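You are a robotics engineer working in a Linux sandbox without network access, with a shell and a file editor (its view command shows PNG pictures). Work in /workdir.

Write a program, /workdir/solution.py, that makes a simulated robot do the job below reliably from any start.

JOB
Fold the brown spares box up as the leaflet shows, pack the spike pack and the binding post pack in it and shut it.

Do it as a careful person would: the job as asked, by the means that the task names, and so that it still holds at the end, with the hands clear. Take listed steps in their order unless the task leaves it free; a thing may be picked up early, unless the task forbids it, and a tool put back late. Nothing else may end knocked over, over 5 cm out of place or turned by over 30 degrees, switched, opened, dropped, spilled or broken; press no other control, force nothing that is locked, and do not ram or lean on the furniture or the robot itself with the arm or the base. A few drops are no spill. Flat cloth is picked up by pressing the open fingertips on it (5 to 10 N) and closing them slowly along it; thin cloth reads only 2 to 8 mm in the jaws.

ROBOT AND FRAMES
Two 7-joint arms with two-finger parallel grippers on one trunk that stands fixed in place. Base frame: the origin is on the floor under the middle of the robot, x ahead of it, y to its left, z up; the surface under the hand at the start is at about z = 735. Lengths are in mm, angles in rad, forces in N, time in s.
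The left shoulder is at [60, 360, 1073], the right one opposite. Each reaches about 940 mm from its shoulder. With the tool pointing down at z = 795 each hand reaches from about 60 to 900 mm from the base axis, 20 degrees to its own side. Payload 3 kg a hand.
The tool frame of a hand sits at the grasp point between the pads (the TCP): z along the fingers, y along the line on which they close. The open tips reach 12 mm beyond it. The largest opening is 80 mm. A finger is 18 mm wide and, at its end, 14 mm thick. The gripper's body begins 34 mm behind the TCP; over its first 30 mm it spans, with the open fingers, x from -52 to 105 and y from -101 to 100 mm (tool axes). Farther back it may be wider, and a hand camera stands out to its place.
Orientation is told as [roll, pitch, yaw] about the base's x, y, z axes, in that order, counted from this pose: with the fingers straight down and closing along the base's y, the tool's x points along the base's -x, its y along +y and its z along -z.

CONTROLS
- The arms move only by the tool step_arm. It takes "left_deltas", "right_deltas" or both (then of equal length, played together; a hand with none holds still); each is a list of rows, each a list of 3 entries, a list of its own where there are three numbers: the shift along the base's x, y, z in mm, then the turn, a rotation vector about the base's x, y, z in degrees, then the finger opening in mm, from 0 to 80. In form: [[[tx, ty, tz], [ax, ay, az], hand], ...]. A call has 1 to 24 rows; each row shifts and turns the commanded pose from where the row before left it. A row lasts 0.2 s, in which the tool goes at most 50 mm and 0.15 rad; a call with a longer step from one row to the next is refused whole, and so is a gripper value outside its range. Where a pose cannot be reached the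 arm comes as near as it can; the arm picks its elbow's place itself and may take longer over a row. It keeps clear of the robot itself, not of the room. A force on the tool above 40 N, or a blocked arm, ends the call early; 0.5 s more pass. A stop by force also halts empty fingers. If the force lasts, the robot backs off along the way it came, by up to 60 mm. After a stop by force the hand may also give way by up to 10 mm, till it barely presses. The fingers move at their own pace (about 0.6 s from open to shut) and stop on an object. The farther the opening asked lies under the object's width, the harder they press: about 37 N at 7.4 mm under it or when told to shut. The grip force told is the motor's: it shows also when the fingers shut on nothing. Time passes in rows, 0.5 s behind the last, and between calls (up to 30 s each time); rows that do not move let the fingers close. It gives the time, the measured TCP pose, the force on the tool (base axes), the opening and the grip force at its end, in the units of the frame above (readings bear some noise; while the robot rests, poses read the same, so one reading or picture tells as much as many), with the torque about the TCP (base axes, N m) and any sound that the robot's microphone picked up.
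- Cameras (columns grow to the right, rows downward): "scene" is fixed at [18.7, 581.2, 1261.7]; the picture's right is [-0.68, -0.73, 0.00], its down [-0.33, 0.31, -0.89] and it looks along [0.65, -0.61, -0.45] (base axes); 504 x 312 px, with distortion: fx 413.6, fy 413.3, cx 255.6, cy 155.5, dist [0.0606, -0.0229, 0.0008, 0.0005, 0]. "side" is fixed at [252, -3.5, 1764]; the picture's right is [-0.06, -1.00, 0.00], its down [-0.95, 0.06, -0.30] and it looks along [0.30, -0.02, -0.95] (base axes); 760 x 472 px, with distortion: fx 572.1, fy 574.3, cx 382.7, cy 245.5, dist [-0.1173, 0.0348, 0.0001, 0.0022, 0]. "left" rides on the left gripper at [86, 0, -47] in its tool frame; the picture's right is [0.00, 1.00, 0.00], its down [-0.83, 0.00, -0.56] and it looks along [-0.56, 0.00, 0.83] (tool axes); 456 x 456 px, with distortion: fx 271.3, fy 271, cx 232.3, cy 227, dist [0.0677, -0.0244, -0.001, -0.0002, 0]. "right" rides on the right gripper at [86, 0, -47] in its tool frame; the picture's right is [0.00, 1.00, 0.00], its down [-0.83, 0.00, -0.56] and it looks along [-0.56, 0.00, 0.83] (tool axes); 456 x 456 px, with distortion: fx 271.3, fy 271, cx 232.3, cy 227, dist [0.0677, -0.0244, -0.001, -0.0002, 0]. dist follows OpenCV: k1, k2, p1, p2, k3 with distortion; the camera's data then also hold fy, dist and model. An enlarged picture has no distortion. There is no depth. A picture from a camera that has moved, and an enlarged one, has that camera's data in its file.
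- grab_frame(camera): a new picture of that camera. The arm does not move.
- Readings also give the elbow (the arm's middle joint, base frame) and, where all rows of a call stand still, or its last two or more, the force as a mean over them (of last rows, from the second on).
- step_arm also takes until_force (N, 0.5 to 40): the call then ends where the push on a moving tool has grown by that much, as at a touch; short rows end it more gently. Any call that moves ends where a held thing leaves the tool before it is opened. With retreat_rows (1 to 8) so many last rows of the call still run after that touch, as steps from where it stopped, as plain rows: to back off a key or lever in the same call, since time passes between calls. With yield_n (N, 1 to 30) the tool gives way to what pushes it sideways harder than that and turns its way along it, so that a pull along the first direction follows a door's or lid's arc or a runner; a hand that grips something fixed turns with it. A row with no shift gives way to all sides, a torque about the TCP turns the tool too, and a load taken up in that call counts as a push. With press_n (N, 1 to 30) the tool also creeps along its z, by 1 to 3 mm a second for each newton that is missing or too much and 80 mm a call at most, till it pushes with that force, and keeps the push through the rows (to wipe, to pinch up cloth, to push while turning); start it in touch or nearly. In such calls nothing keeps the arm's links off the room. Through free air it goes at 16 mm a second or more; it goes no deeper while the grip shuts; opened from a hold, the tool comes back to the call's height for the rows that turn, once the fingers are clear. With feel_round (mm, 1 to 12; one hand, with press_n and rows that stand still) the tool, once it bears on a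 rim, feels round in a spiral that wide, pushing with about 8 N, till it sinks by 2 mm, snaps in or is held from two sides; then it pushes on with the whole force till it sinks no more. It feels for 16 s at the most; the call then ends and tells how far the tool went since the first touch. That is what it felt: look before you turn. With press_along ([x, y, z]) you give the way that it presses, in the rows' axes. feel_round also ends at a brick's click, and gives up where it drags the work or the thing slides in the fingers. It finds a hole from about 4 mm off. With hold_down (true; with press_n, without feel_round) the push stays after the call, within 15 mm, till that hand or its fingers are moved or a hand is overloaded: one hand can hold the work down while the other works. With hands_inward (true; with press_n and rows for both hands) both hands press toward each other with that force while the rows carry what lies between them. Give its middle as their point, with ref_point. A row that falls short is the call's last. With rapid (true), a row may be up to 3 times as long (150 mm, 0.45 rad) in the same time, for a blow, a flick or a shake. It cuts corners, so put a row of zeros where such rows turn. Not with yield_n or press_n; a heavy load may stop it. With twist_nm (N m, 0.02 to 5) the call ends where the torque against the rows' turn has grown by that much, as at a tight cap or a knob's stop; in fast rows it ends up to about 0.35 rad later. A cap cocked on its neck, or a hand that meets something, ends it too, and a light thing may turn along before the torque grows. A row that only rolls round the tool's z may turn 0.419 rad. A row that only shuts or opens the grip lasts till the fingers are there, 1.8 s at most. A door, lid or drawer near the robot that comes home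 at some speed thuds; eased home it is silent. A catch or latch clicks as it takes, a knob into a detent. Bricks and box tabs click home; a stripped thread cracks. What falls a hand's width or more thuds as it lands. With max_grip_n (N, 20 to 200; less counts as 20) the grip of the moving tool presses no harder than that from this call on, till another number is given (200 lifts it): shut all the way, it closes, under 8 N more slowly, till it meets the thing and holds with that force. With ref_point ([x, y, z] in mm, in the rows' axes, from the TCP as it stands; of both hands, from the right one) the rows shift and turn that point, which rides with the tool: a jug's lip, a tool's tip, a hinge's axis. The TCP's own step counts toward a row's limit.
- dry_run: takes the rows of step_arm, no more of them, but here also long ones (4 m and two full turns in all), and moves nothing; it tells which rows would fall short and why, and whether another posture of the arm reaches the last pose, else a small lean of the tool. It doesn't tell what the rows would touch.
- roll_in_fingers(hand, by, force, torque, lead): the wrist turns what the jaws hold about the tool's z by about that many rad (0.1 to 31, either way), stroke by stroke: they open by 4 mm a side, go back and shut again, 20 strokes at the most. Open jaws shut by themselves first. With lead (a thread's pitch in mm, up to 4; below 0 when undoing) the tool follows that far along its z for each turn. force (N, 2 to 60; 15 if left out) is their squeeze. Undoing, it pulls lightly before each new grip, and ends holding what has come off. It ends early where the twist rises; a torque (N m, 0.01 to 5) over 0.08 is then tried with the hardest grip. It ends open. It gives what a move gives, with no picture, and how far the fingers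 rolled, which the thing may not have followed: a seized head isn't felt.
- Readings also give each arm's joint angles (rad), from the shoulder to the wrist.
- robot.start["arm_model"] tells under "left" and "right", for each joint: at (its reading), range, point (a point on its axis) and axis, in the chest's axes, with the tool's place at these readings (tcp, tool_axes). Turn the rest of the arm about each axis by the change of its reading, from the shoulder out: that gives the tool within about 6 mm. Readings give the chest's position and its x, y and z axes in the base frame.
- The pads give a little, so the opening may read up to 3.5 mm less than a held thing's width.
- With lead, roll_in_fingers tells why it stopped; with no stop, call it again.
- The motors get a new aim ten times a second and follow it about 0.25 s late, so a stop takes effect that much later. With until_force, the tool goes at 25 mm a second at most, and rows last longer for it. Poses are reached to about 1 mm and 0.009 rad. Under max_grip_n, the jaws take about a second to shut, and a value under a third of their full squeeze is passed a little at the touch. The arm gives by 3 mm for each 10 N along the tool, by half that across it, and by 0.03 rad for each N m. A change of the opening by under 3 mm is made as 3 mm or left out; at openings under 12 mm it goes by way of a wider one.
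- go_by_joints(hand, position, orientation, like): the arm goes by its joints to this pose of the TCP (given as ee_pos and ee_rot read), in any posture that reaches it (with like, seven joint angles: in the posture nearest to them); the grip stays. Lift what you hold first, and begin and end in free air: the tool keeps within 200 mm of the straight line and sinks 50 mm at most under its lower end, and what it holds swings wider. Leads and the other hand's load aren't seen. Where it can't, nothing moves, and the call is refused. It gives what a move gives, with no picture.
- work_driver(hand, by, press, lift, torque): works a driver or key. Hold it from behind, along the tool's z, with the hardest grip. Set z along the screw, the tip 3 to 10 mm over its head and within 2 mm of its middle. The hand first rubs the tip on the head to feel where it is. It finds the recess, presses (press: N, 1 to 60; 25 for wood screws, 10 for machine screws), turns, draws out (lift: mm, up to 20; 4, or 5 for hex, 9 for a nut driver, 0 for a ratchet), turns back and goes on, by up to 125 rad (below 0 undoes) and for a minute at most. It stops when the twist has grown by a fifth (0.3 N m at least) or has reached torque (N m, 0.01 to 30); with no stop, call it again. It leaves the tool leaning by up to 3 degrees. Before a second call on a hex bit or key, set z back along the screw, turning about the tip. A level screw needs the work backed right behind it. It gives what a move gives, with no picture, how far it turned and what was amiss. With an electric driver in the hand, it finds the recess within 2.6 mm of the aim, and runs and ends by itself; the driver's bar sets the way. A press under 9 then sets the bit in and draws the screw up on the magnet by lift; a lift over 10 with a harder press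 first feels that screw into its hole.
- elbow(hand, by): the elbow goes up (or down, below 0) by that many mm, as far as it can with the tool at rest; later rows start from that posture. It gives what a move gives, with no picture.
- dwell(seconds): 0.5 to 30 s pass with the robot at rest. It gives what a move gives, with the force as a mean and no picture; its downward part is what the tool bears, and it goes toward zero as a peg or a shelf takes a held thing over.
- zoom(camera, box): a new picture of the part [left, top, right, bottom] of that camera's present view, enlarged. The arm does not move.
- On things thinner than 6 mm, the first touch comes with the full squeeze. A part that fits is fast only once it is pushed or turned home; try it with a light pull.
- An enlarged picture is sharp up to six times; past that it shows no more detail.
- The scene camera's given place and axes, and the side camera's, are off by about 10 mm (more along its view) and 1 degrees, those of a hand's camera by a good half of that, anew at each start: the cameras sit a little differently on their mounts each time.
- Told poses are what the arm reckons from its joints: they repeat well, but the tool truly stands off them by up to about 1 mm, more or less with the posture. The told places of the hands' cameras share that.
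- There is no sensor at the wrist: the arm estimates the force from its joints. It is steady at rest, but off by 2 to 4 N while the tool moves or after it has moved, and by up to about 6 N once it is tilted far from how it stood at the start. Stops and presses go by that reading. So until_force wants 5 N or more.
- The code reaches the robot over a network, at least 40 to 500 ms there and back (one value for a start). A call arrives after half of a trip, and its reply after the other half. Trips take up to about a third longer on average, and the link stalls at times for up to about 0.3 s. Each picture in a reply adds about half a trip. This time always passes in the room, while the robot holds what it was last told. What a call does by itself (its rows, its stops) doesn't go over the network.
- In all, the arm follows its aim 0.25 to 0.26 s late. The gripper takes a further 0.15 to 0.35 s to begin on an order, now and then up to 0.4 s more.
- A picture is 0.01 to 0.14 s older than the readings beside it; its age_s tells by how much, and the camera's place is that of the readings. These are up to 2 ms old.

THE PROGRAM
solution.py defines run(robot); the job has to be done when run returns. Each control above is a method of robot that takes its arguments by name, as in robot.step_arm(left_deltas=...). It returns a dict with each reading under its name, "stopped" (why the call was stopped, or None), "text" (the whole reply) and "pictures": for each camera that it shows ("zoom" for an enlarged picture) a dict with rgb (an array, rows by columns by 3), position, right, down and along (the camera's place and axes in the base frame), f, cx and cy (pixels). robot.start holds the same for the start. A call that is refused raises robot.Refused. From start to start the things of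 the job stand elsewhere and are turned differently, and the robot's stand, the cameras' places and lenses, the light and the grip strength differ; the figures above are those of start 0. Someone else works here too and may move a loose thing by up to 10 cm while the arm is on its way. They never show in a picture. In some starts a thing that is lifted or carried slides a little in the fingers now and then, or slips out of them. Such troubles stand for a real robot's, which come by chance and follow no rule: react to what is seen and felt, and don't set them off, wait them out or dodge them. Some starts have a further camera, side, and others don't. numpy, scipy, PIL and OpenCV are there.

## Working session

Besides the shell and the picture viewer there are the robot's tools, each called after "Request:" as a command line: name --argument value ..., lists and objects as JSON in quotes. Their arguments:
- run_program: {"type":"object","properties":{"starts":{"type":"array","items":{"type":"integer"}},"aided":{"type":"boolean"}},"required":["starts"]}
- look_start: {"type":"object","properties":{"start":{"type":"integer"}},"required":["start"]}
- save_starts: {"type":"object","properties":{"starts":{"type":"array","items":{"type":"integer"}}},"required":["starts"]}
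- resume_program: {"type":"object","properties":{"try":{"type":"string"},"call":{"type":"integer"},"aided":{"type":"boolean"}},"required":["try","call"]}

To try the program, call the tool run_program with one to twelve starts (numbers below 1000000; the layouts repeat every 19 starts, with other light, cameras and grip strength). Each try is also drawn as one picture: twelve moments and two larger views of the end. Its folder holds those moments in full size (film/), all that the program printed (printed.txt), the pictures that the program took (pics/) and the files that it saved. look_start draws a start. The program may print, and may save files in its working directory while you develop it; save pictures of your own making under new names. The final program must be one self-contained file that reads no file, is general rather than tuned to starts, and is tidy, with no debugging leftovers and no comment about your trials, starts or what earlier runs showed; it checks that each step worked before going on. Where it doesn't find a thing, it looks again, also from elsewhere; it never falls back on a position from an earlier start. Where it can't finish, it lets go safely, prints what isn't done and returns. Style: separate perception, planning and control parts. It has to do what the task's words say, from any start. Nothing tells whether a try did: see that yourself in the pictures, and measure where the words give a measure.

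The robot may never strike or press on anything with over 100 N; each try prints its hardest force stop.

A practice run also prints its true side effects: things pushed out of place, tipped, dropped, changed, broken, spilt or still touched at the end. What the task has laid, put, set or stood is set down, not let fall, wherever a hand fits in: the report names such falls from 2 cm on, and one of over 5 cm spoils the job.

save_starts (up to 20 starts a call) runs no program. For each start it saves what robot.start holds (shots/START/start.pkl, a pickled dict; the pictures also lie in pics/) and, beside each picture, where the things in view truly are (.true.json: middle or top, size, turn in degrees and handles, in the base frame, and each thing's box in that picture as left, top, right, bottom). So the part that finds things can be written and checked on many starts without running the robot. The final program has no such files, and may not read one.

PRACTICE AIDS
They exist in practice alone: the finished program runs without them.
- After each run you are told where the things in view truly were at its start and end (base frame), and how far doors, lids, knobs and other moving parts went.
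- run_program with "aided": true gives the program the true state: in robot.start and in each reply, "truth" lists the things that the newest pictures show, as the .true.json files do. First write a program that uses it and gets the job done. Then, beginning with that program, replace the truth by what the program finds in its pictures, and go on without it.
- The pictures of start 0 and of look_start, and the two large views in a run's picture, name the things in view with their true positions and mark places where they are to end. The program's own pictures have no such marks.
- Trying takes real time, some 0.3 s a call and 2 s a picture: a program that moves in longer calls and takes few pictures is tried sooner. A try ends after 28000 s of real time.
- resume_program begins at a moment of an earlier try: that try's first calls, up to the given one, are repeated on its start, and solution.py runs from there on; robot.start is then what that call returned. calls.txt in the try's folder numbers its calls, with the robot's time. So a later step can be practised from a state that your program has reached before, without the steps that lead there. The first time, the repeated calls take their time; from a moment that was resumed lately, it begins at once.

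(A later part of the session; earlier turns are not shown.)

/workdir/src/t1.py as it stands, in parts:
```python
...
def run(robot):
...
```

```bash
cd /workdir && cat src/a_model.py src/b_see.py src/c_ctl.py src/t1.py > solution.py && ls runs | tail -5 && for n in 036 037 042 043 044 045 053 058 059 060 062; do d=$(ls -d runs/${n}_*); echo "=== $d"; python3 - <<EOF
s=open('$d/solution.py').read()
i=s.rfind('def run(')
print(s[i:])
EOF
done
```

```text
058_start6
059_start6
060_start6
061_start6
062_start6
=== runs/036_start6
def run(robot):
    b=Bot(robot); b.grip['left']=45; b.grab('side'); b.loc()
    b.up('left',30)
    b.press('left',(0,163,3),OUT('left',5),45,19,above=40)
    h='right'; R=OUT(h)
    for sx,k,top in((1,'left side',165),(-1,'right side',173)):
        b.grab('side'); b.loc()
        H=(sx*91.5,20);u=(-sx,0)
        b.path(h,[b.W((sx*115,20,100),R,g=62)])
        starter(b,h,H,u,R,k,shove=1,angles=(10,20,31,42)); b.loc()
        padfold(b,h,H,u,R,k,top=top)
    b.path(h,[b.W((0,-200,150),R)])
    b.box_zoom(); b.box_zoom('scene')

=== runs/037_start6
def run(robot):
    b=Bot(robot); b.grip['left']=45; b.grab('side'); b.loc()
    for sx in(1,-1): b.loc(); ear(b,'right',sx,-1,'')
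    b.loc(); b.press('right',(0,-125,3),OUT('right',8),80,18)
    b.up('left',70)
    for sx in(1,-1): b.loc(); ear(b,'left',sx,1,'')
    b.loc(); b.path('left',[b.W((0,170,110),R0,g=60)])
    front(b); b.up('left',60); b.loc()
    rollover(b); h='left'
    for z in(10,5,1):
        r=b.path(h,[b.W((0,82,z),R0,g=7),(None,None,None),(None,None,None)],step=3); fwst(b,h,z,True)
    b.path('left',[(None,None,40),(None,None,None),(None,None,None)]); fwst(b,h,'open'); b.up('left',80); b.st()
    b.path('left',[b.W((0,260,150),R0,g=62)]); b.st()
    b.box_zoom(); b.box_zoom('scene')

=== runs/042_start6
def run(robot):
    b=Bot(robot); b.grip['right']=80; b.grab('side'); b.loc()
    b.up('right',80); b.sync(['right']); b.loc(); sidehold(b); b.loc()
    front(b); b.up('left',60); b.loc()
    rollover(b); h='left'
    for z in(10,5,1,-3):
        r=b.path(h,[b.W((24,82,z),R0,g=7),(None,None,None),(None,None,None)],step=3); fwst(b,h,z,True)
    b.path('left',[(None,None,40),(None,None,None),(None,None,None)]); fwst(b,h,'open'); b.up('left',80); b.st()
    b.path('left',[b.W((0,260,150),R0,g=62)]); b.st()
    b.box_zoom(); b.box_zoom('scene')

=== runs/043_start6
def run(robot):
    b=Bot(robot); b.grip['right']=0; b.grip['left']=33; b.loc(); h='left'
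    H=(24,86.7);u=(0,-1)
    def pi(Q,w,phi=0): return pinch_pose(b,H,u,R0,(Q[0]-w*cos(phi),Q[1]+w*sin(phi)),phi,w)
    face=lambda g,r: A(6.95+r*sin(g)+1.5*cos(g),52-r*cos(g)+1.5*sin(g))
    fwst(b,h,'start',True)
    for g,r in((56,33),(47,39),(36,42),(27,42)):
        Q=face(g,r); b.path(h,[pi(Q,Q[0]+2.5)]+[(None,None,None)]*2,step=4); fwst(b,h,g,True)
    for w in(22,17,12,4):
        b.path(h,[pinch_pose(b,H,u,R0,(-1.5-max(0,10-w)*-.5,14.5),0,w)]+[(None,None,None)]*3,step=4); fwst(b,h,w,True)
    b.path('left',[(None,None,40),(None,None,None),(None,None,None)]); fwst(b,h,'open'); b.up('left',80); b.st()
    b.path('left',[b.W((0,260,150),R0,g=62)]); b.st()
    b.box_zoom(); b.box_zoom('scene')

=== runs/044_start6
def run(robot):
    b=Bot(robot); b.grip['right']=0; b.grip['left']=12; b.loc(); h='left'
    print(b.last['text'])
    H=(24,86.7);u=(0,-1)
    fwst(b,h,'start',True)
    b.path(h,[(None,None,0)]+[(None,None,None)]*5); fwst(b,h,'shut',True)
    Q=padQ(b,h,H,u)
    for phi in(-3,-6,-9):
        w=b.last[h+'_opening']
        p,R,_=pinch_pose(b,H,u,R0,Q,phi,w-1)
        b.path(h,[(p,R,0)]+[(None,None,None)]*3,step=4,ang=2); fwst(b,h,phi,True)
    b.box_zoom('scene')
    print(b.last['text'])

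=== runs/045_start6
def run(robot):
    b=Bot(robot); b.grip['right']=0; b.grip['left']=0; b.loc(); h='left'
    H=(24,86.7);u=(0,-1)
    fwst(b,h,'start',True)
    for phi in(-4,0,3):
        p,R,_=pinch_pose(b,H,u,R0,(-1.5,14),phi,10)
        b.path(h,[(p,R,0)]+[(None,None,None)]*3,step=4,ang=2); fwst(b,h,phi,True)
    for z in(11,8,5,2,-1):
        p,R,_=pinch_pose(b,H,u,R0,(-1.5,z),1,10)
        b.path(h,[(p,R,0)]+[(None,None,None)]*3,step=2,ang=2); fwst(b,h,z,True)
    b.path('left',[(None,None,30),(None,None,None),(None,None,None),(None,None,None)]); fwst(b,h,'open'); b.up('left',80); b.st()
    b.path('left',[b.W((0,260,150),R0,g=62)]); b.st()

=== runs/053_start6
def run(robot):
    b=Bot(robot); b.grip['right']=0; b.grip['left']=0; b.loc(); h='right'
    b.path(h,[(None,None,40)]+[(None,None,None)]*3); b.up(h,80)
    b.go('left',b.pos('left')+A(0,0,-1),b.R('left'),step=3); b.sync()
    b.go('left',b.pos('left')+A(0,50,0),step=8); b.st('dragged'); b.loc()
    b.go('left',b.pos('left')+A(0,0,-4),step=2); b.st('down')
    starter(b,h,(0,-300),(0,1),R0,'lid flap',L=43,d=14,shove=1,angles=(10,20,30,36),verbose=True); b.loc()
    overfold(b,h,(0,-300),(0,1),R0,'lid flap',43,182,w=50); b.st('flap')
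    b.path('left',[(None,None,40)]+[(None,None,None)]*3); b.up('left',70); b.loc()
    b.go(h,b.P(-100,-250,100),b.Rb@OUT(h,4))
    b.path('left',[b.W((0,20,100),OUT('left',4),g=45)])
    b.press('left',(0,-132,3),OUT('left',4),45,19,above=90); b.st('hold')
    for sx,k in((-1,'right lid wing'),(1,'left lid wing')):
        b.loc()
        starter(b,h,(sx*87,-240),(-sx,0),OUT(h,4),k,L=43.6,d=14,shove=1,angles=(10,20,30,36),verbose=True); b.loc()
        overfold(b,h,(sx*87,-240),(-sx,0),OUT(h,4),k,43.6,174,w=50); b.st(k)

=== runs/058_start6
def run(robot):
    b=Bot(robot); b.grip['right']=71; b.grip['left']=0; b.loc(); h='right'
    overfold(b,h,(0,-300),(0,1),R0,'lid flap',43,100,w=50); b.st('flap')
    b.path('left',[(None,None,40)]+[(None,None,None)]*3); b.up('left',70); b.loc()
    b.go(h,b.P(-100,-250,100),b.Rb@OUT(h,4))
    b.path('left',[b.W((0,20,100),OUT('left',4),g=45)])
    b.press('left',(0,-132,3),OUT('left',4),45,19,above=90); b.st('hold')
    for sx,k in((-1,'right lid wing'),(1,'left lid wing')):
        b.loc()
        starter(b,h,(sx*87,-240),(-sx,0),OUT(h,4),k,L=43.6,d=14,shove=1,angles=(10,20,30,36)); b.loc()
        overfold(b,h,(sx*87,-240),(-sx,0),OUT(h,4),k,43.6,168,w=50); b.st(k)
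    b.up(h,60); b.up('left',90); b.sync(); b.loc(); tophold(b); b.loc()
    b.path(h,[b.W((0,-330,110),rot('x',15)@R0,g=50),b.W((0,-318,45),rot('x',15)@R0)],step=25); b.sync([h])
    b.path(h,[flappose(b,0,0,75)],step=8); b.path(h,[(None,None,0)]); b.st('pinch',h)
    b.path(h,[flappose(b,*a) for a in((3,8,72),(10,14,68),(20,18,63))],step=10); b.st('up',h)
    b.path(h,[flappose(b,*a) for a in((30,20,58),(40,21,54),(50,22,52))],step=10); b.note(robot.dwell(seconds=5)); b.st('up',h)
    b.path(h,[flappose(b,*a) for a in((40,18,54),(28,10,54))],step=10); b.path(h,[(None,None,40)]); b.up(h,60); b.st('rest',h)
    b.go(h,b.P(0,-370,160),b.Rb@OUT(h,25))
    b.up('left',70); b.sync()
    pack(b,'binding post pack',29,22,48)
    pack(b,'spike pack',-29,-30,44)
    b.loc(); tophold(b,30)

=== runs/059_start6
def run(robot):
    b=Bot(robot); b.grip['right']=50; b.grip['left']=45; b.loc(); h='right'
    b.press('left',(0,-132,3),OUT('left',4),45,19,above=90); b.st('hold')
    for sx,k in((-1,'right lid wing'),(1,'left lid wing')):
        b.loc()
        starter(b,h,(sx*87,-240),(-sx,0),OUT(h,4),k,L=43.6,d=14,shove=1,angles=(10,20,30,36),verbose=True); b.loc()
        overfold(b,h,(sx*87,-240),(-sx,0),OUT(h,4),k,43.6,168,w=50); b.st(k)
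    b.up(h,60); b.up('left',90); b.sync(); b.loc(); tophold(b); b.loc()
    b.path(h,[b.W((0,-330,110),rot('x',15)@R0,g=50),b.W((0,-318,45),rot('x',15)@R0)],step=25); b.sync([h])
    b.path(h,[flappose(b,0,0,75)],step=8); b.path(h,[(None,None,0)]); b.st('pinch',h)
    b.path(h,[flappose(b,*a) for a in((3,8,72),(10,14,68),(20,18,63))],step=10); b.st('up',h)
    b.path(h,[flappose(b,*a) for a in((30,20,58),(40,21,54),(50,22,52))],step=10); b.note(robot.dwell(seconds=5)); b.st('up',h)
    b.path(h,[flappose(b,*a) for a in((40,18,54),(28,10,54))],step=10); b.path(h,[(None,None,40)]); b.up(h,60); b.st('rest',h)
    b.go(h,b.P(0,-370,160),b.Rb@OUT(h,25))
    b.up('left',70); b.sync()
    pack(b,'binding post pack',29,22,48)
    pack(b,'spike pack',-29,-30,44)
    b.loc(); tophold(b,30)

=== runs/060_start6
def run(robot):
    b=Bot(robot); b.grip['right']=40; b.grip['left']=40; b.loc(); h='right'; l='left'
    b.cmd[l]=b.W((0,88,50),OUT('left',30),at=(9,0,12))[:2]
    b.path(h,[ramp(b,(-315,85),22,14)],step=25)
    b.path(h,[ramp(b,lidpt(*a,162),22,14) for a in((15,13),(22,15),(32,18),(45,22))],step=10); b.st('67',h)
    b.path(h,[ramp(b,lidpt(*a),15,0) for a in((55,25,148),(68,28,140),(80,30,125),(90,35,110))],step=10); b.st('125',h)
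    b.sync([l]); b.go(l,b.pos(l)+A(0,30,30)); b.path(l,[ledge(b,(150,170),15)]); b.st('left off',h); b.loc()
    b.path(h,[ramp(b,lidpt(90,a,105),15,0) for a in(45,52,58)],step=8); b.st('58',h); b.loc()
    b.path(l,[ledge(b,flappt(90,58,53,22)+A(8,20),15)],step=20); b.sync()
    b.path(l,[ledge(b,flappt(89,a,55,22),15) for a in(58,63)],step=5); b.st('take',l); b.box_zoom('scene')
    b.go(h,b.cmd[h][0]+A(0,-20,30)); b.st('right off',l); b.loc()
    b.path(h,[ramp(b,(-110,110),12,0,w=80),ramp(b,(-105,40),12,0,w=80)],step=25); b.path(h,[ramp(b,(-91,40),12,0,w=80)],step=5); b.st('back',h)
    for a in((66,70),(68,85),(70,100),(72,106),(76,104),(80,101)):
        b.path(l,[ledge(b,flappt(89,*a,22),12)],step=4); b.st(a,l)
    b.box_zoom('scene'); print(b.F(h))
    b.path(l,[ledge(b,flappt(89,80,101,22)+A(14,3),12)],step=4); b.st('let go',l); b.note(robot.dwell(seconds=3)); b.st('wait',l)
    b.path(l,[ledge(b,(95,110),12),ledge(b,(50,105),5)],step=20); b.st('above',l)
    b.path(l,[ledge(b,(52,a),5) for a in(75,65,55,51,48)],step=4); b.st('down',l)
    b.up(l,60); b.st('up',l)
    b.go(h,b.cmd[h][0]+A(0,-30,10)); b.up(h,100); b.note(robot.dwell(seconds=20)); b.st('end',h); b.box_zoom('scene')

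=== runs/062_start6
def run(robot):
    b=Bot(robot); b.grip['right']=40; b.grip['left']=40; b.loc(); h='right'; l='left'
    b.path(h,[onlid(b,152,100,90,40),onlid(b,158,100,90,40)],step=6); b.loc(); tst(b,'158')
    b.path(h,[onlid(b,158,r,y) for r,y in((95,75),(90,60),(85,45),(80,30),(75,15),(70,0))],step=8); b.loc(); tst(b,'turned')
    b.path(h,[onlid(b,158,24,0)],step=8); b.loc(); b.sync(); tst(b,'slid')
    b.path(h,[straddle(b,29,-95,43),straddle(b,29)],step=3,ang=3); tst(b,'straddle'); b.st('',h)
    b.path(l,[ledge(b,(118,110),0),ledge(b,(112,68),0)],step=25); b.sync([l])
    for Y,z,a in((100,66,0),(92,64,3),(84,62,8),(78,61,12),(73,61,12)):
        b.path(l,[ledge(b,(Y,z),a)],step=4); tst(b,Y)
    for psi in(25,21,17):
        b.path(h,[straddle(b,psi)],ang=2); tst(b,psi)
    b.path(l,[ledge(b,(90,64),12)],step=6); tst(b,'left off')
    for psi in(13,9,6):
        b.path(h,[straddle(b,psi)],ang=2); tst(b,psi)
    b.path(l,[ledge(b,(130,130),12)],step=30)
    b.sync(); b.go(h,b.pos(h)+A(0,-6,8),step=4); b.up(h,100); tst(b,'free'); b.note(robot.dwell(seconds=30)); tst(b,'end'); b.st('end',h); b.box_zoom('scene'); b.box_zoom('side')
```

Request:
run_program --starts '[1,5,12]' --aided true

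```text
start 1: the program ran to its end; ended at 52 s after 29 calls; force stops 0; side effects: none; picture: runs/063_start1/film.png
truly, at the start (base frame, mm): brown spares box middle [686.0, -162.0, 736.0], turned 163.0 degrees; spike pack middle [844.0, 124.0, 746.0], turned -135.0 degrees; brown spares box inside top [685.0, -163.0, 738.0], turned 163.0 degrees; binding post pack middle [633.0, 112.0, 746.0], turned 3.0 degrees; brown spares box back wall middle [652.0, -269.0, 736.0], turned to -0.0 degrees (shut 90.0, open 0.0); oak diffuser block middle [680.0, 395.0, 760.0], turned -85.0 degrees; brown spares box right back ear middle [541.0, -234.0, 736.0], turned to 0.0 degrees (shut 90.0, open 0.0); brown spares box right side middle [574.0, -127.0, 736.0], turned to 0.0 degrees (shut 90.0, open 0.0); brown spares box lid middle [620.0, -371.0, 736.0], turned to 0.0 degrees (shut 90.0, open 0.0); brown spares box left back ear middle [764.0, -303.0, 736.0], turned to 0.0 degrees (shut 90.0, open 0.0); brown spares box right lid wing middle [517.0, -343.0, 736.0], turned to 0.0 degrees (shut 90.0, open 0.0); cherry diffuser block middle [805.0, 395.0, 775.0], turned -86.0 degrees; brown spares box left side middle [797.0, -197.0, 736.0], turned to 0.0 degrees (shut 90.0, open 0.0); oak diffuser block middle [680.0, 475.0, 780.0], turned -90.0 degrees; brown spares box left lid wing middle [721.0, -406.0, 736.0], turned to 0.0 degrees (shut 90.0, open 0.0); brown spares box right front ear middle [607.0, -20.0, 736.0], turned to -0.0 degrees (shut 90.0, open 0.0)
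truly, at the end (base frame, mm): brown spares box middle [635.0, -162.0, 737.0], turned 178.0 degrees; spike pack middle [844.0, 124.0, 746.0], turned -135.0 degrees; brown spares box inside top [635.0, -164.0, 738.0], turned 178.0 degrees; binding post pack middle [633.0, 112.0, 746.0], turned 3.0 degrees; brown spares box wall top middle [640.0, -21.0, 737.0], turned to -0.1 degrees (shut 90.0, open 0.0); brown spares box front wall middle [639.0, -50.0, 737.0], turned to -0.0 degrees (shut 90.0, open 0.0); brown spares box inner wall middle [641.0, 8.0, 737.0], turned to 0.1 degrees (shut 90.0, open 0.0); brown spares box right front ear middle [522.0, -45.0, 737.0], turned to -0.0 degrees (shut 90.0, open 0.0); brown spares box lid middle [627.0, -381.0, 736.0], turned to -0.0 degrees (shut 90.0, open 0.0); brown spares box lid flap middle [624.0, -483.0, 736.0], turned to -0.0 degrees (shut 90.0, open 0.0); brown spares box left lid wing middle [734.0, -388.0, 737.0], turned to 0.0 degrees (shut 90.0, open 0.0); brown spares box right lid wing middle [521.0, -381.0, 737.0], turned to 0.1 degrees (shut 90.0, open 0.0); brown spares box back wall middle [631.0, -274.0, 736.0], turned to 0.0 degrees (shut 90.0, open 0.0); brown spares box right side middle [518.0, -158.0, 737.0], turned to 0.1 degrees (shut 90.0, open 0.0); brown spares box left front ear middle [756.0, -53.0, 737.0], turned to -0.0 degrees (shut 90.0, open 0.0); brown spares box left back ear middle [748.0, -277.0, 737.0], turned to 0.1 degrees (shut 90.0, open 0.0)
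truly, parts that move: brown spares box back wall turns from 90 (shut) to 0 (open) degrees: -0 at the start, -0 to -0 on the way, 0 at the end; brown spares box right back ear turns from 90 (shut) to 0 (open) degrees: 0 at the start, 0 to 0.1 on the way, 0.1 at the end; brown spares box right side turns from 90 (shut) to 0 (open) degrees: 0 at the start, 0 to 0.1 on the way, 0.1 at the end; brown spares box lid turns from 90 (shut) to 0 (open) degrees: 0 at the start, 0 to 0 on the way, -0 at the end; brown spares box left back ear turns from 90 (shut) to 0 (open) degrees: 0 at the start, 0 to 0.1 on the way, 0.1 at the end; brown spares box right lid wing turns from 90 (shut) to 0 (open) degrees: 0 at the start, 0 to 0.1 on the way, 0.1 at the end; brown spares box left side turns from 90 (shut) to 0 (open) degrees: 0 at the start, 0 to 0 on the way, 0 at the end; brown spares box left lid wing turns from 90 (shut) to 0 (open) degrees: 0 at the start, 0 to 0 on the way, 0 at the end
first [ 689.9 -164.2  -17.5] 0.68 ([686.0, -162.0], -17.0) edge 522.0
cal [ 686.  -160.4  -17.1] 0.86 [array([-0.31, -5.81, -2.62,  0.41,  0.22, -0.11]), array([ 1.64,  2.41,  0.72,  0.55,  0.25, -0.17])]
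binding post pack [([633.0, 112.0, 0.0], 2.8), ([631.0, 113.0, 4.0], 2.2)] [633.0, 112.0] 3.0
spike pack [([845.0, 125.0, 38.0], 1.7), ([840.0, 136.0, 17.0], 9.6)] [844.0, 124.0] 45.0
F [np.float64(7.5), np.float64(10.8)]
F [array([4., 4., 6.]), array([ 3., -0.,  8.])]
goal [ 630. -160.    0.] now [ 644.3 -159.8   -4.2] 0.88 ([644.0, -161.0], -4.0) 36.1
F [np.float64(9.4), np.float64(10.3)]
F [array([3., 3., 7.]), array([ 2., -2.,  9.])]
goal [ 630. -160.    0.] now [ 635.6 -160.3   -1.7] 0.9 ([635.0, -162.0], -2.0) 50.8

start 5: the program ran to its end; ended at 32 s after 28 calls; force stops 0; side effects: none; picture: runs/063_start5/film.png
truly, at the start (base frame, mm): brown spares box middle [476.0, -204.0, 736.0], turned -170.0 degrees; spike pack middle [511.0, 76.0, 746.0], turned 121.0 degrees; brown spares box inside top [476.0, -205.0, 738.0], turned -170.0 degrees; binding post pack middle [389.0, 77.0, 746.0], turned 69.0 degrees; brown spares box back wall middle [496.0, -314.0, 736.0], turned to -0.0 degrees (shut 90.0, open 0.0); brown spares box lid middle [515.0, -419.0, 736.0], turned to 0.0 degrees (shut 90.0, open 0.0); brown spares box left back ear middle [611.0, -293.0, 736.0], turned to 0.0 degrees (shut 90.0, open 0.0); brown spares box left lid wing middle [621.0, -403.0, 736.0], turned to 0.0 degrees (shut 90.0, open 0.0); cherry diffuser block middle [605.0, 395.0, 775.0], turned -86.0 degrees; brown spares box right back ear middle [381.0, -335.0, 736.0], turned to 0.0 degrees (shut 90.0, open 0.0); brown spares box right lid wing middle [411.0, -442.0, 736.0], turned to 0.0 degrees (shut 90.0, open 0.0); oak diffuser block middle [480.0, 395.0, 760.0], turned -85.0 degrees; brown spares box left side middle [591.0, -183.0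, 736.0], turned to 0.0 degrees (shut 90.0, open 0.0); brown spares box lid flap middle [534.0, -520.0, 736.0], turned to 0.0 degrees (shut 90.0, open 0.0); brown spares box inner wall middle [445.0, -37.0, 736.0], turned to -0.0 degrees (shut 90.0, open 0.0); brown spares box left front ear middle [571.0, -72.0, 736.0], turned to -0.0 degrees (shut 90.0, open 0.0)
truly, at the end (base frame, mm): brown spares box middle [475.0, -204.0, 737.0], turned -179.0 degrees; spike pack middle [511.0, 76.0, 746.0], turned 121.0 degrees; brown spares box inside top [475.0, -206.0, 738.0], turned -179.0 degrees; binding post pack middle [389.0, 77.0, 746.0], turned 69.0 degrees; brown spares box wall top middle [473.0, -63.0, 737.0], turned to -0.1 degrees (shut 90.0, open 0.0); brown spares box front wall middle [473.0, -92.0, 737.0], turned to -0.0 degrees (shut 90.0, open 0.0); brown spares box inner wall middle [472.0, -35.0, 736.0], turned to 0.2 degrees (shut 90.0, open 0.0); brown spares box right front ear middle [356.0, -94.0, 737.0], turned to 0.0 degrees (shut 90.0, open 0.0); brown spares box lid middle [480.0, -424.0, 737.0], turned to -0.0 degrees (shut 90.0, open 0.0); brown spares box lid flap middle [482.0, -526.0, 736.0], turned to -0.0 degrees (shut 90.0, open 0.0); brown spares box right lid wing middle [373.0, -429.0, 737.0], turned to 0.1 degrees (shut 90.0, open 0.0); brown spares box left lid wing middle [587.0, -425.0, 737.0], turned to 0.0 degrees (shut 90.0, open 0.0); brown spares box back wall middle [478.0, -317.0, 737.0], turned to 0.0 degrees (shut 90.0, open 0.0); brown spares box right side middle [358.0, -207.0, 737.0], turned to 0.1 degrees (shut 90.0, open 0.0); brown spares box left front ear middle [590.0, -90.0, 737.0], turned to 0.0 degrees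 (shut 90.0, open 0.0); brown spares box right back ear middle [361.0, -319.0, 737.0], turned to 0.1 degrees (shut 90.0, open 0.0)
truly, parts that move: brown spares box back wall turns from 90 (shut) to 0 (open) degrees: -0 at the start, -0 to -0 on the way, 0 at the end; brown spares box lid turns from 90 (shut) to 0 (open) degrees: 0 at the start, 0 to 0.1 on the way, -0 at the end; brown spares box left back ear turns from 90 (shut) to 0 (open) degrees: 0 at the start, 0 to 0 on the way, 0 at the end; brown spares box left lid wing turns from 90 (shut) to 0 (open) degrees: 0 at the start, 0 to 0 on the way, 0 at the end; brown spares box right back ear turns from 90 (shut) to 0 (open) degrees: 0 at the start, 0 to 0.1 on the way, 0.1 at the end; brown spares box right lid wing turns from 90 (shut) to 0 (open) degrees: 0 at the start, 0 to 0.1 on the way, 0.1 at the end; brown spares box left side turns from 90 (shut) to 0 (open) degrees: 0 at the start, 0 to 0 on the way, 0 at the end; brown spares box lid flap turns from 90 (shut) to 0 (open) degrees: 0 at the start, 0 to 0 on the way, -0 at the end
first [ 465.5 -203.9   10.9] 0.76 ([476.0, -204.0], 10.0) edge 318.0
cal [ 477.  -204.    10.3] 0.94 [array([ 3.66,  1.89,  7.1 ,  0.07, -0.1 , -0.01]), array([ 2.42,  5.93,  5.22, -0.56, -0.45,  0.45])]
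binding post pack [([391.0, 77.0, 69.0], 1.7), ([392.0, 77.0, 67.0], 4.8)] [389.0, 77.0] 69.0
spike pack [([512.0, 76.0, -58.0], 1.7), ([532.0, 68.0, 25.0], 10.4)] [511.0, 76.0] -59.0
F [np.float64(12.7), np.float64(12.8)]
F [array([-9.,  1., 11.]), array([ 4., -2., 11.])]
goal [ 477. -204.    0.] now [ 476.5 -204.3    3.1] 0.98 ([475.0, -204.0], 3.0) 23.6
F [np.float64(9.6), np.float64(11.1)]
F [array([-6., -0., 12.]), array([ 4., -2.,  9.])]
goal [ 476. -204.    0.] now [ 476.6 -205.     1.1] 0.96 ([475.0, -204.0], 1.0) 32.2

start 12: the program ran to its end; ended at 48 s after 30 calls; force stops 0; side effects: none; picture: runs/063_start12/film.png
truly, at the start (base frame, mm): brown spares box middle [679.0, -163.0, 736.0], turned 157.0 degrees; spike pack middle [742.0, 172.0, 746.0], turned -82.0 degrees; brown spares box inside top [678.0, -165.0, 738.0], turned 157.0 degrees; binding post pack middle [599.0, 105.0, 746.0], turned -49.0 degrees; brown spares box right lid wing middle [495.0, -328.0, 736.0], turned to 0.0 degrees (shut 90.0, open 0.0); brown spares box right back ear middle [528.0, -221.0, 736.0], turned to 0.0 degrees (shut 90.0, open 0.0); brown spares box right front ear middle [614.0, -14.0, 736.0], turned to -0.0 degrees (shut 90.0, open 0.0); brown spares box lid middle [595.0, -366.0, 736.0], turned to 0.0 degrees (shut 90.0, open 0.0); brown spares box inner wall middle [744.0, -6.0, 736.0], turned to -0.0 degrees (shut 90.0, open 0.0); brown spares box back wall middle [636.0, -267.0, 736.0], turned to -0.0 degrees (shut 90.0, open 0.0); oak diffuser block middle [630.0, 395.0, 760.0], turned -85.0 degrees; brown spares box wall top middle [733.0, -33.0, 736.0], turned to -0.0 degrees (shut 90.0, open 0.0); brown spares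 box right side middle [571.0, -118.0, 736.0], turned to 0.0 degrees (shut 90.0, open 0.0); cherry diffuser block middle [755.0, 395.0, 775.0], turned -86.0 degrees; brown spares box lid flap middle [556.0, -460.0, 736.0], turned to 0.0 degrees (shut 90.0, open 0.0); brown spares box front wall middle [722.0, -59.0, 736.0], turned to -0.0 degrees (shut 90.0, open 0.0)
truly, at the end (base frame, mm): brown spares box middle [633.0, -162.0, 737.0], turned 179.0 degrees; spike pack middle [742.0, 172.0, 746.0], turned -82.0 degrees; brown spares box inside top [633.0, -164.0, 738.0], turned 179.0 degrees; binding post pack middle [599.0, 105.0, 746.0], turned -49.0 degrees; brown spares box wall top middle [636.0, -21.0, 737.0], turned to -0.1 degrees (shut 90.0, open 0.0); brown spares box front wall middle [635.0, -50.0, 737.0], turned to -0.0 degrees (shut 90.0, open 0.0); brown spares box inner wall middle [636.0, 7.0, 736.0], turned to 0.1 degrees (shut 90.0, open 0.0); brown spares box right front ear middle [518.0, -47.0, 737.0], turned to 0.0 degrees (shut 90.0, open 0.0); brown spares box lid middle [628.0, -381.0, 736.0], turned to 0.0 degrees (shut 90.0, open 0.0); brown spares box lid flap middle [626.0, -484.0, 736.0], turned to -0.0 degrees (shut 90.0, open 0.0); brown spares box left lid wing middle [735.0, -387.0, 737.0], turned to 0.0 degrees (shut 90.0, open 0.0); brown spares box right lid wing middle [522.0, -383.0, 737.0], turned to 0.1 degrees (shut 90.0, open 0.0); brown spares box back wall middle [631.0, -274.0, 737.0], turned to -0.0 degrees (shut 90.0, open 0.0); brown spares box right side middle [516.0, -160.0, 737.0], turned to 0.1 degrees (shut 90.0, open 0.0); brown spares box left front ear middle [752.0, -52.0, 737.0], turned to -0.0 degrees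 (shut 90.0, open 0.0); brown spares box left back ear middle [748.0, -276.0, 737.0], turned to 0.1 degrees (shut 90.0, open 0.0)
truly, parts that move: brown spares box right lid wing turns from 90 (shut) to 0 (open) degrees: 0 at the start, 0 to 0.1 on the way, 0.1 at the end; brown spares box right back ear turns from 90 (shut) to 0 (open) degrees: 0 at the start, 0 to 0.1 on the way, 0.1 at the end; brown spares box right front ear turns from 90 (shut) to 0 (open) degrees: -0 at the start, -0 to -0 on the way, 0 at the end; brown spares box lid turns from 90 (shut) to 0 (open) degrees: 0 at the start, 0 to 0 on the way, 0 at the end; brown spares box inner wall turns from 90 (shut) to 0 (open) degrees: -0 at the start, -0 to 0.2 on the way, 0.1 at the end; brown spares box back wall turns from 90 (shut) to 0 (open) degrees: -0 at the start, -0 to -0 on the way, -0 at the end; brown spares box wall top turns from 90 (shut) to 0 (open) degrees: -0 at the start, -0.1 to -0 on the way, -0.1 at the end; brown spares box right side turns from 90 (shut) to 0 (open) degrees: 0 at the start, 0 to 0.1 on the way, 0.1 at the end
first [ 677.5 -165.3  -22.7] 0.72 ([679.0, -163.0], -23.0) edge 466.0
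cal [ 678.3 -162.5  -22.7] 0.92 [array([ 4.48,  2.43,  8.3 ,  0.18,  0.23, -0.04]), array([ 3.72, -2.57,  2.07, -0.41, -0.21, -0.02])]
binding post pack [([599.0, 104.0, -46.0], 2.0), ([639.0, 108.0, 1.0], 26.6)] [599.0, 105.0] -49.0
spike pack [([744.0, 170.0, -81.0], 1.9), ([761.0, 143.0, 16.0], 21.8)] [742.0, 172.0] -82.0
F [np.float64(7.3), np.float64(8.3)]
F [array([6., 0., 7.]), array([-0.,  1.,  9.])]
goal [ 630. -163.    0.] now [ 638.6 -162.4   -4. ] 0.95 ([639.0, -163.0], -4.0) 35.0
F [np.float64(7.2), np.float64(8.7)]
F [array([4., 2., 9.]), array([ 1., -1.,  7.])]
goal [ 630. -162.    0.] now [ 632.6 -161.6   -1.3] 0.96 ([633.0, -162.0], -1.0) 46.9
```

```bash
cd /workdir && ls -la --time-style=full-iso runs/063_start*/ | head -60; cat runs/063_start1/calls.txt | head -40; nproc
```

```text
runs/063_start1/:
total 8924
drwxr-xr-x  4 agent agent    4096 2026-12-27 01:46:19.998787664 +0000 .
drwxr-xr-x 66 agent agent    4096 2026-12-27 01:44:42.866783567 +0000 ..
-rw-r--r--  1 agent agent     560 1970-01-01 00:00:00.000000000 +0000 calls.txt
drwxr-xr-x  2 agent agent    4096 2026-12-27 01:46:19.982787663 +0000 film
-rw-r--r--  1 agent agent 1494675 1970-01-01 00:00:00.000000000 +0000 film.png
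-rw-r--r--  1 agent agent 7582484 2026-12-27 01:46:12.487114713 +0000 log.pkl
drwxr-xr-x  2 agent agent    4096 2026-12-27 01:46:12.112893266 +0000 pics
-rw-r--r--  1 agent agent     732 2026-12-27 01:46:12.478787347 +0000 printed.txt
-rw-r--r--  1 agent agent   29412 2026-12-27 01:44:42.824151191 +0000 solution.py

runs/063_start12/:
total 8948
drwxr-xr-x  4 agent agent    4096 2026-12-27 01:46:18.890787617 +0000 .
drwxr-xr-x 66 agent agent    4096 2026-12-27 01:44:42.866783567 +0000 ..
-rw-r--r--  1 agent agent     579 1970-01-01 00:00:00.000000000 +0000 calls.txt
drwxr-xr-x  2 agent agent    4096 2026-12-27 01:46:18.866787616 +0000 film
-rw-r--r--  1 agent agent 1519367 1970-01-01 00:00:00.000000000 +0000 film.png
-rw-r--r--  1 agent agent 7583690 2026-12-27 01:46:11.102787289 +0000 log.pkl
drwxr-xr-x  2 agent agent    4096 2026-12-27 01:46:10.795052023 +0000 pics
-rw-r--r--  1 agent agent     739 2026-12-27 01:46:11.094787289 +0000 printed.txt
-rw-r--r--  1 agent agent   29412 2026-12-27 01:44:42.875442518 +0000 solution.py

runs/063_start5/:
total 8832
drwxr-xr-x  4 agent agent    4096 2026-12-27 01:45:49.626786383 +0000 .
drwxr-xr-x 66 agent agent    4096 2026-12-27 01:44:42.866783567 +0000 ..
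-rw-r--r--  1 agent agent     541 1970-01-01 00:00:00.000000000 +0000 calls.txt
drwxr-xr-x  2 agent agent    4096 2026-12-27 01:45:49.590786382 +0000 film
-rw-r--r--  1 agent agent 1397774 1970-01-01 00:00:00.000000000 +0000 film.png
-rw-r--r--  1 agent agent 7583811 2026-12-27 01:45:42.018786062 +0000 log.pkl
drwxr-xr-x  2 agent agent    4096 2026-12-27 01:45:41.625177979 +0000 pics
-rw-r--r--  1 agent agent     737 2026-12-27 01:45:42.002786062 +0000 printed.txt
-rw-r--r--  1 agent agent   29412 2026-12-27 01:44:42.735631418 +0000 solution.py
1 2.7 s step_arm
2 3.0 s grab_frame
3 3.6 s grab_frame
4 7.3 s step_arm
5 7.6 s grab_frame
6 8.1 s grab_frame
7 12.3 s step_arm
8 12.7 s grab_frame
9 13.2 s grab_frame
10 14.9 s step_arm
11 15.3 s grab_frame
12 15.8 s grab_frame
13 18.7 s step_arm
14 19.9 s step_arm
15 21.6 s step_arm
16 27.3 s step_arm
17 32.9 s step_arm
18 34.1 s step_arm
19 36.1 s step_arm
20 36.5 s grab_frame
21 37.0 s grab_frame
22 40.2 s step_arm
23 41.4 s step_arm
24 43.1 s step_arm
25 46.3 s step_arm
26 48.2 s step_arm
27 50.8 s step_arm
28 51.1 s grab_frame
29 51.6 s grab_frame
2
```

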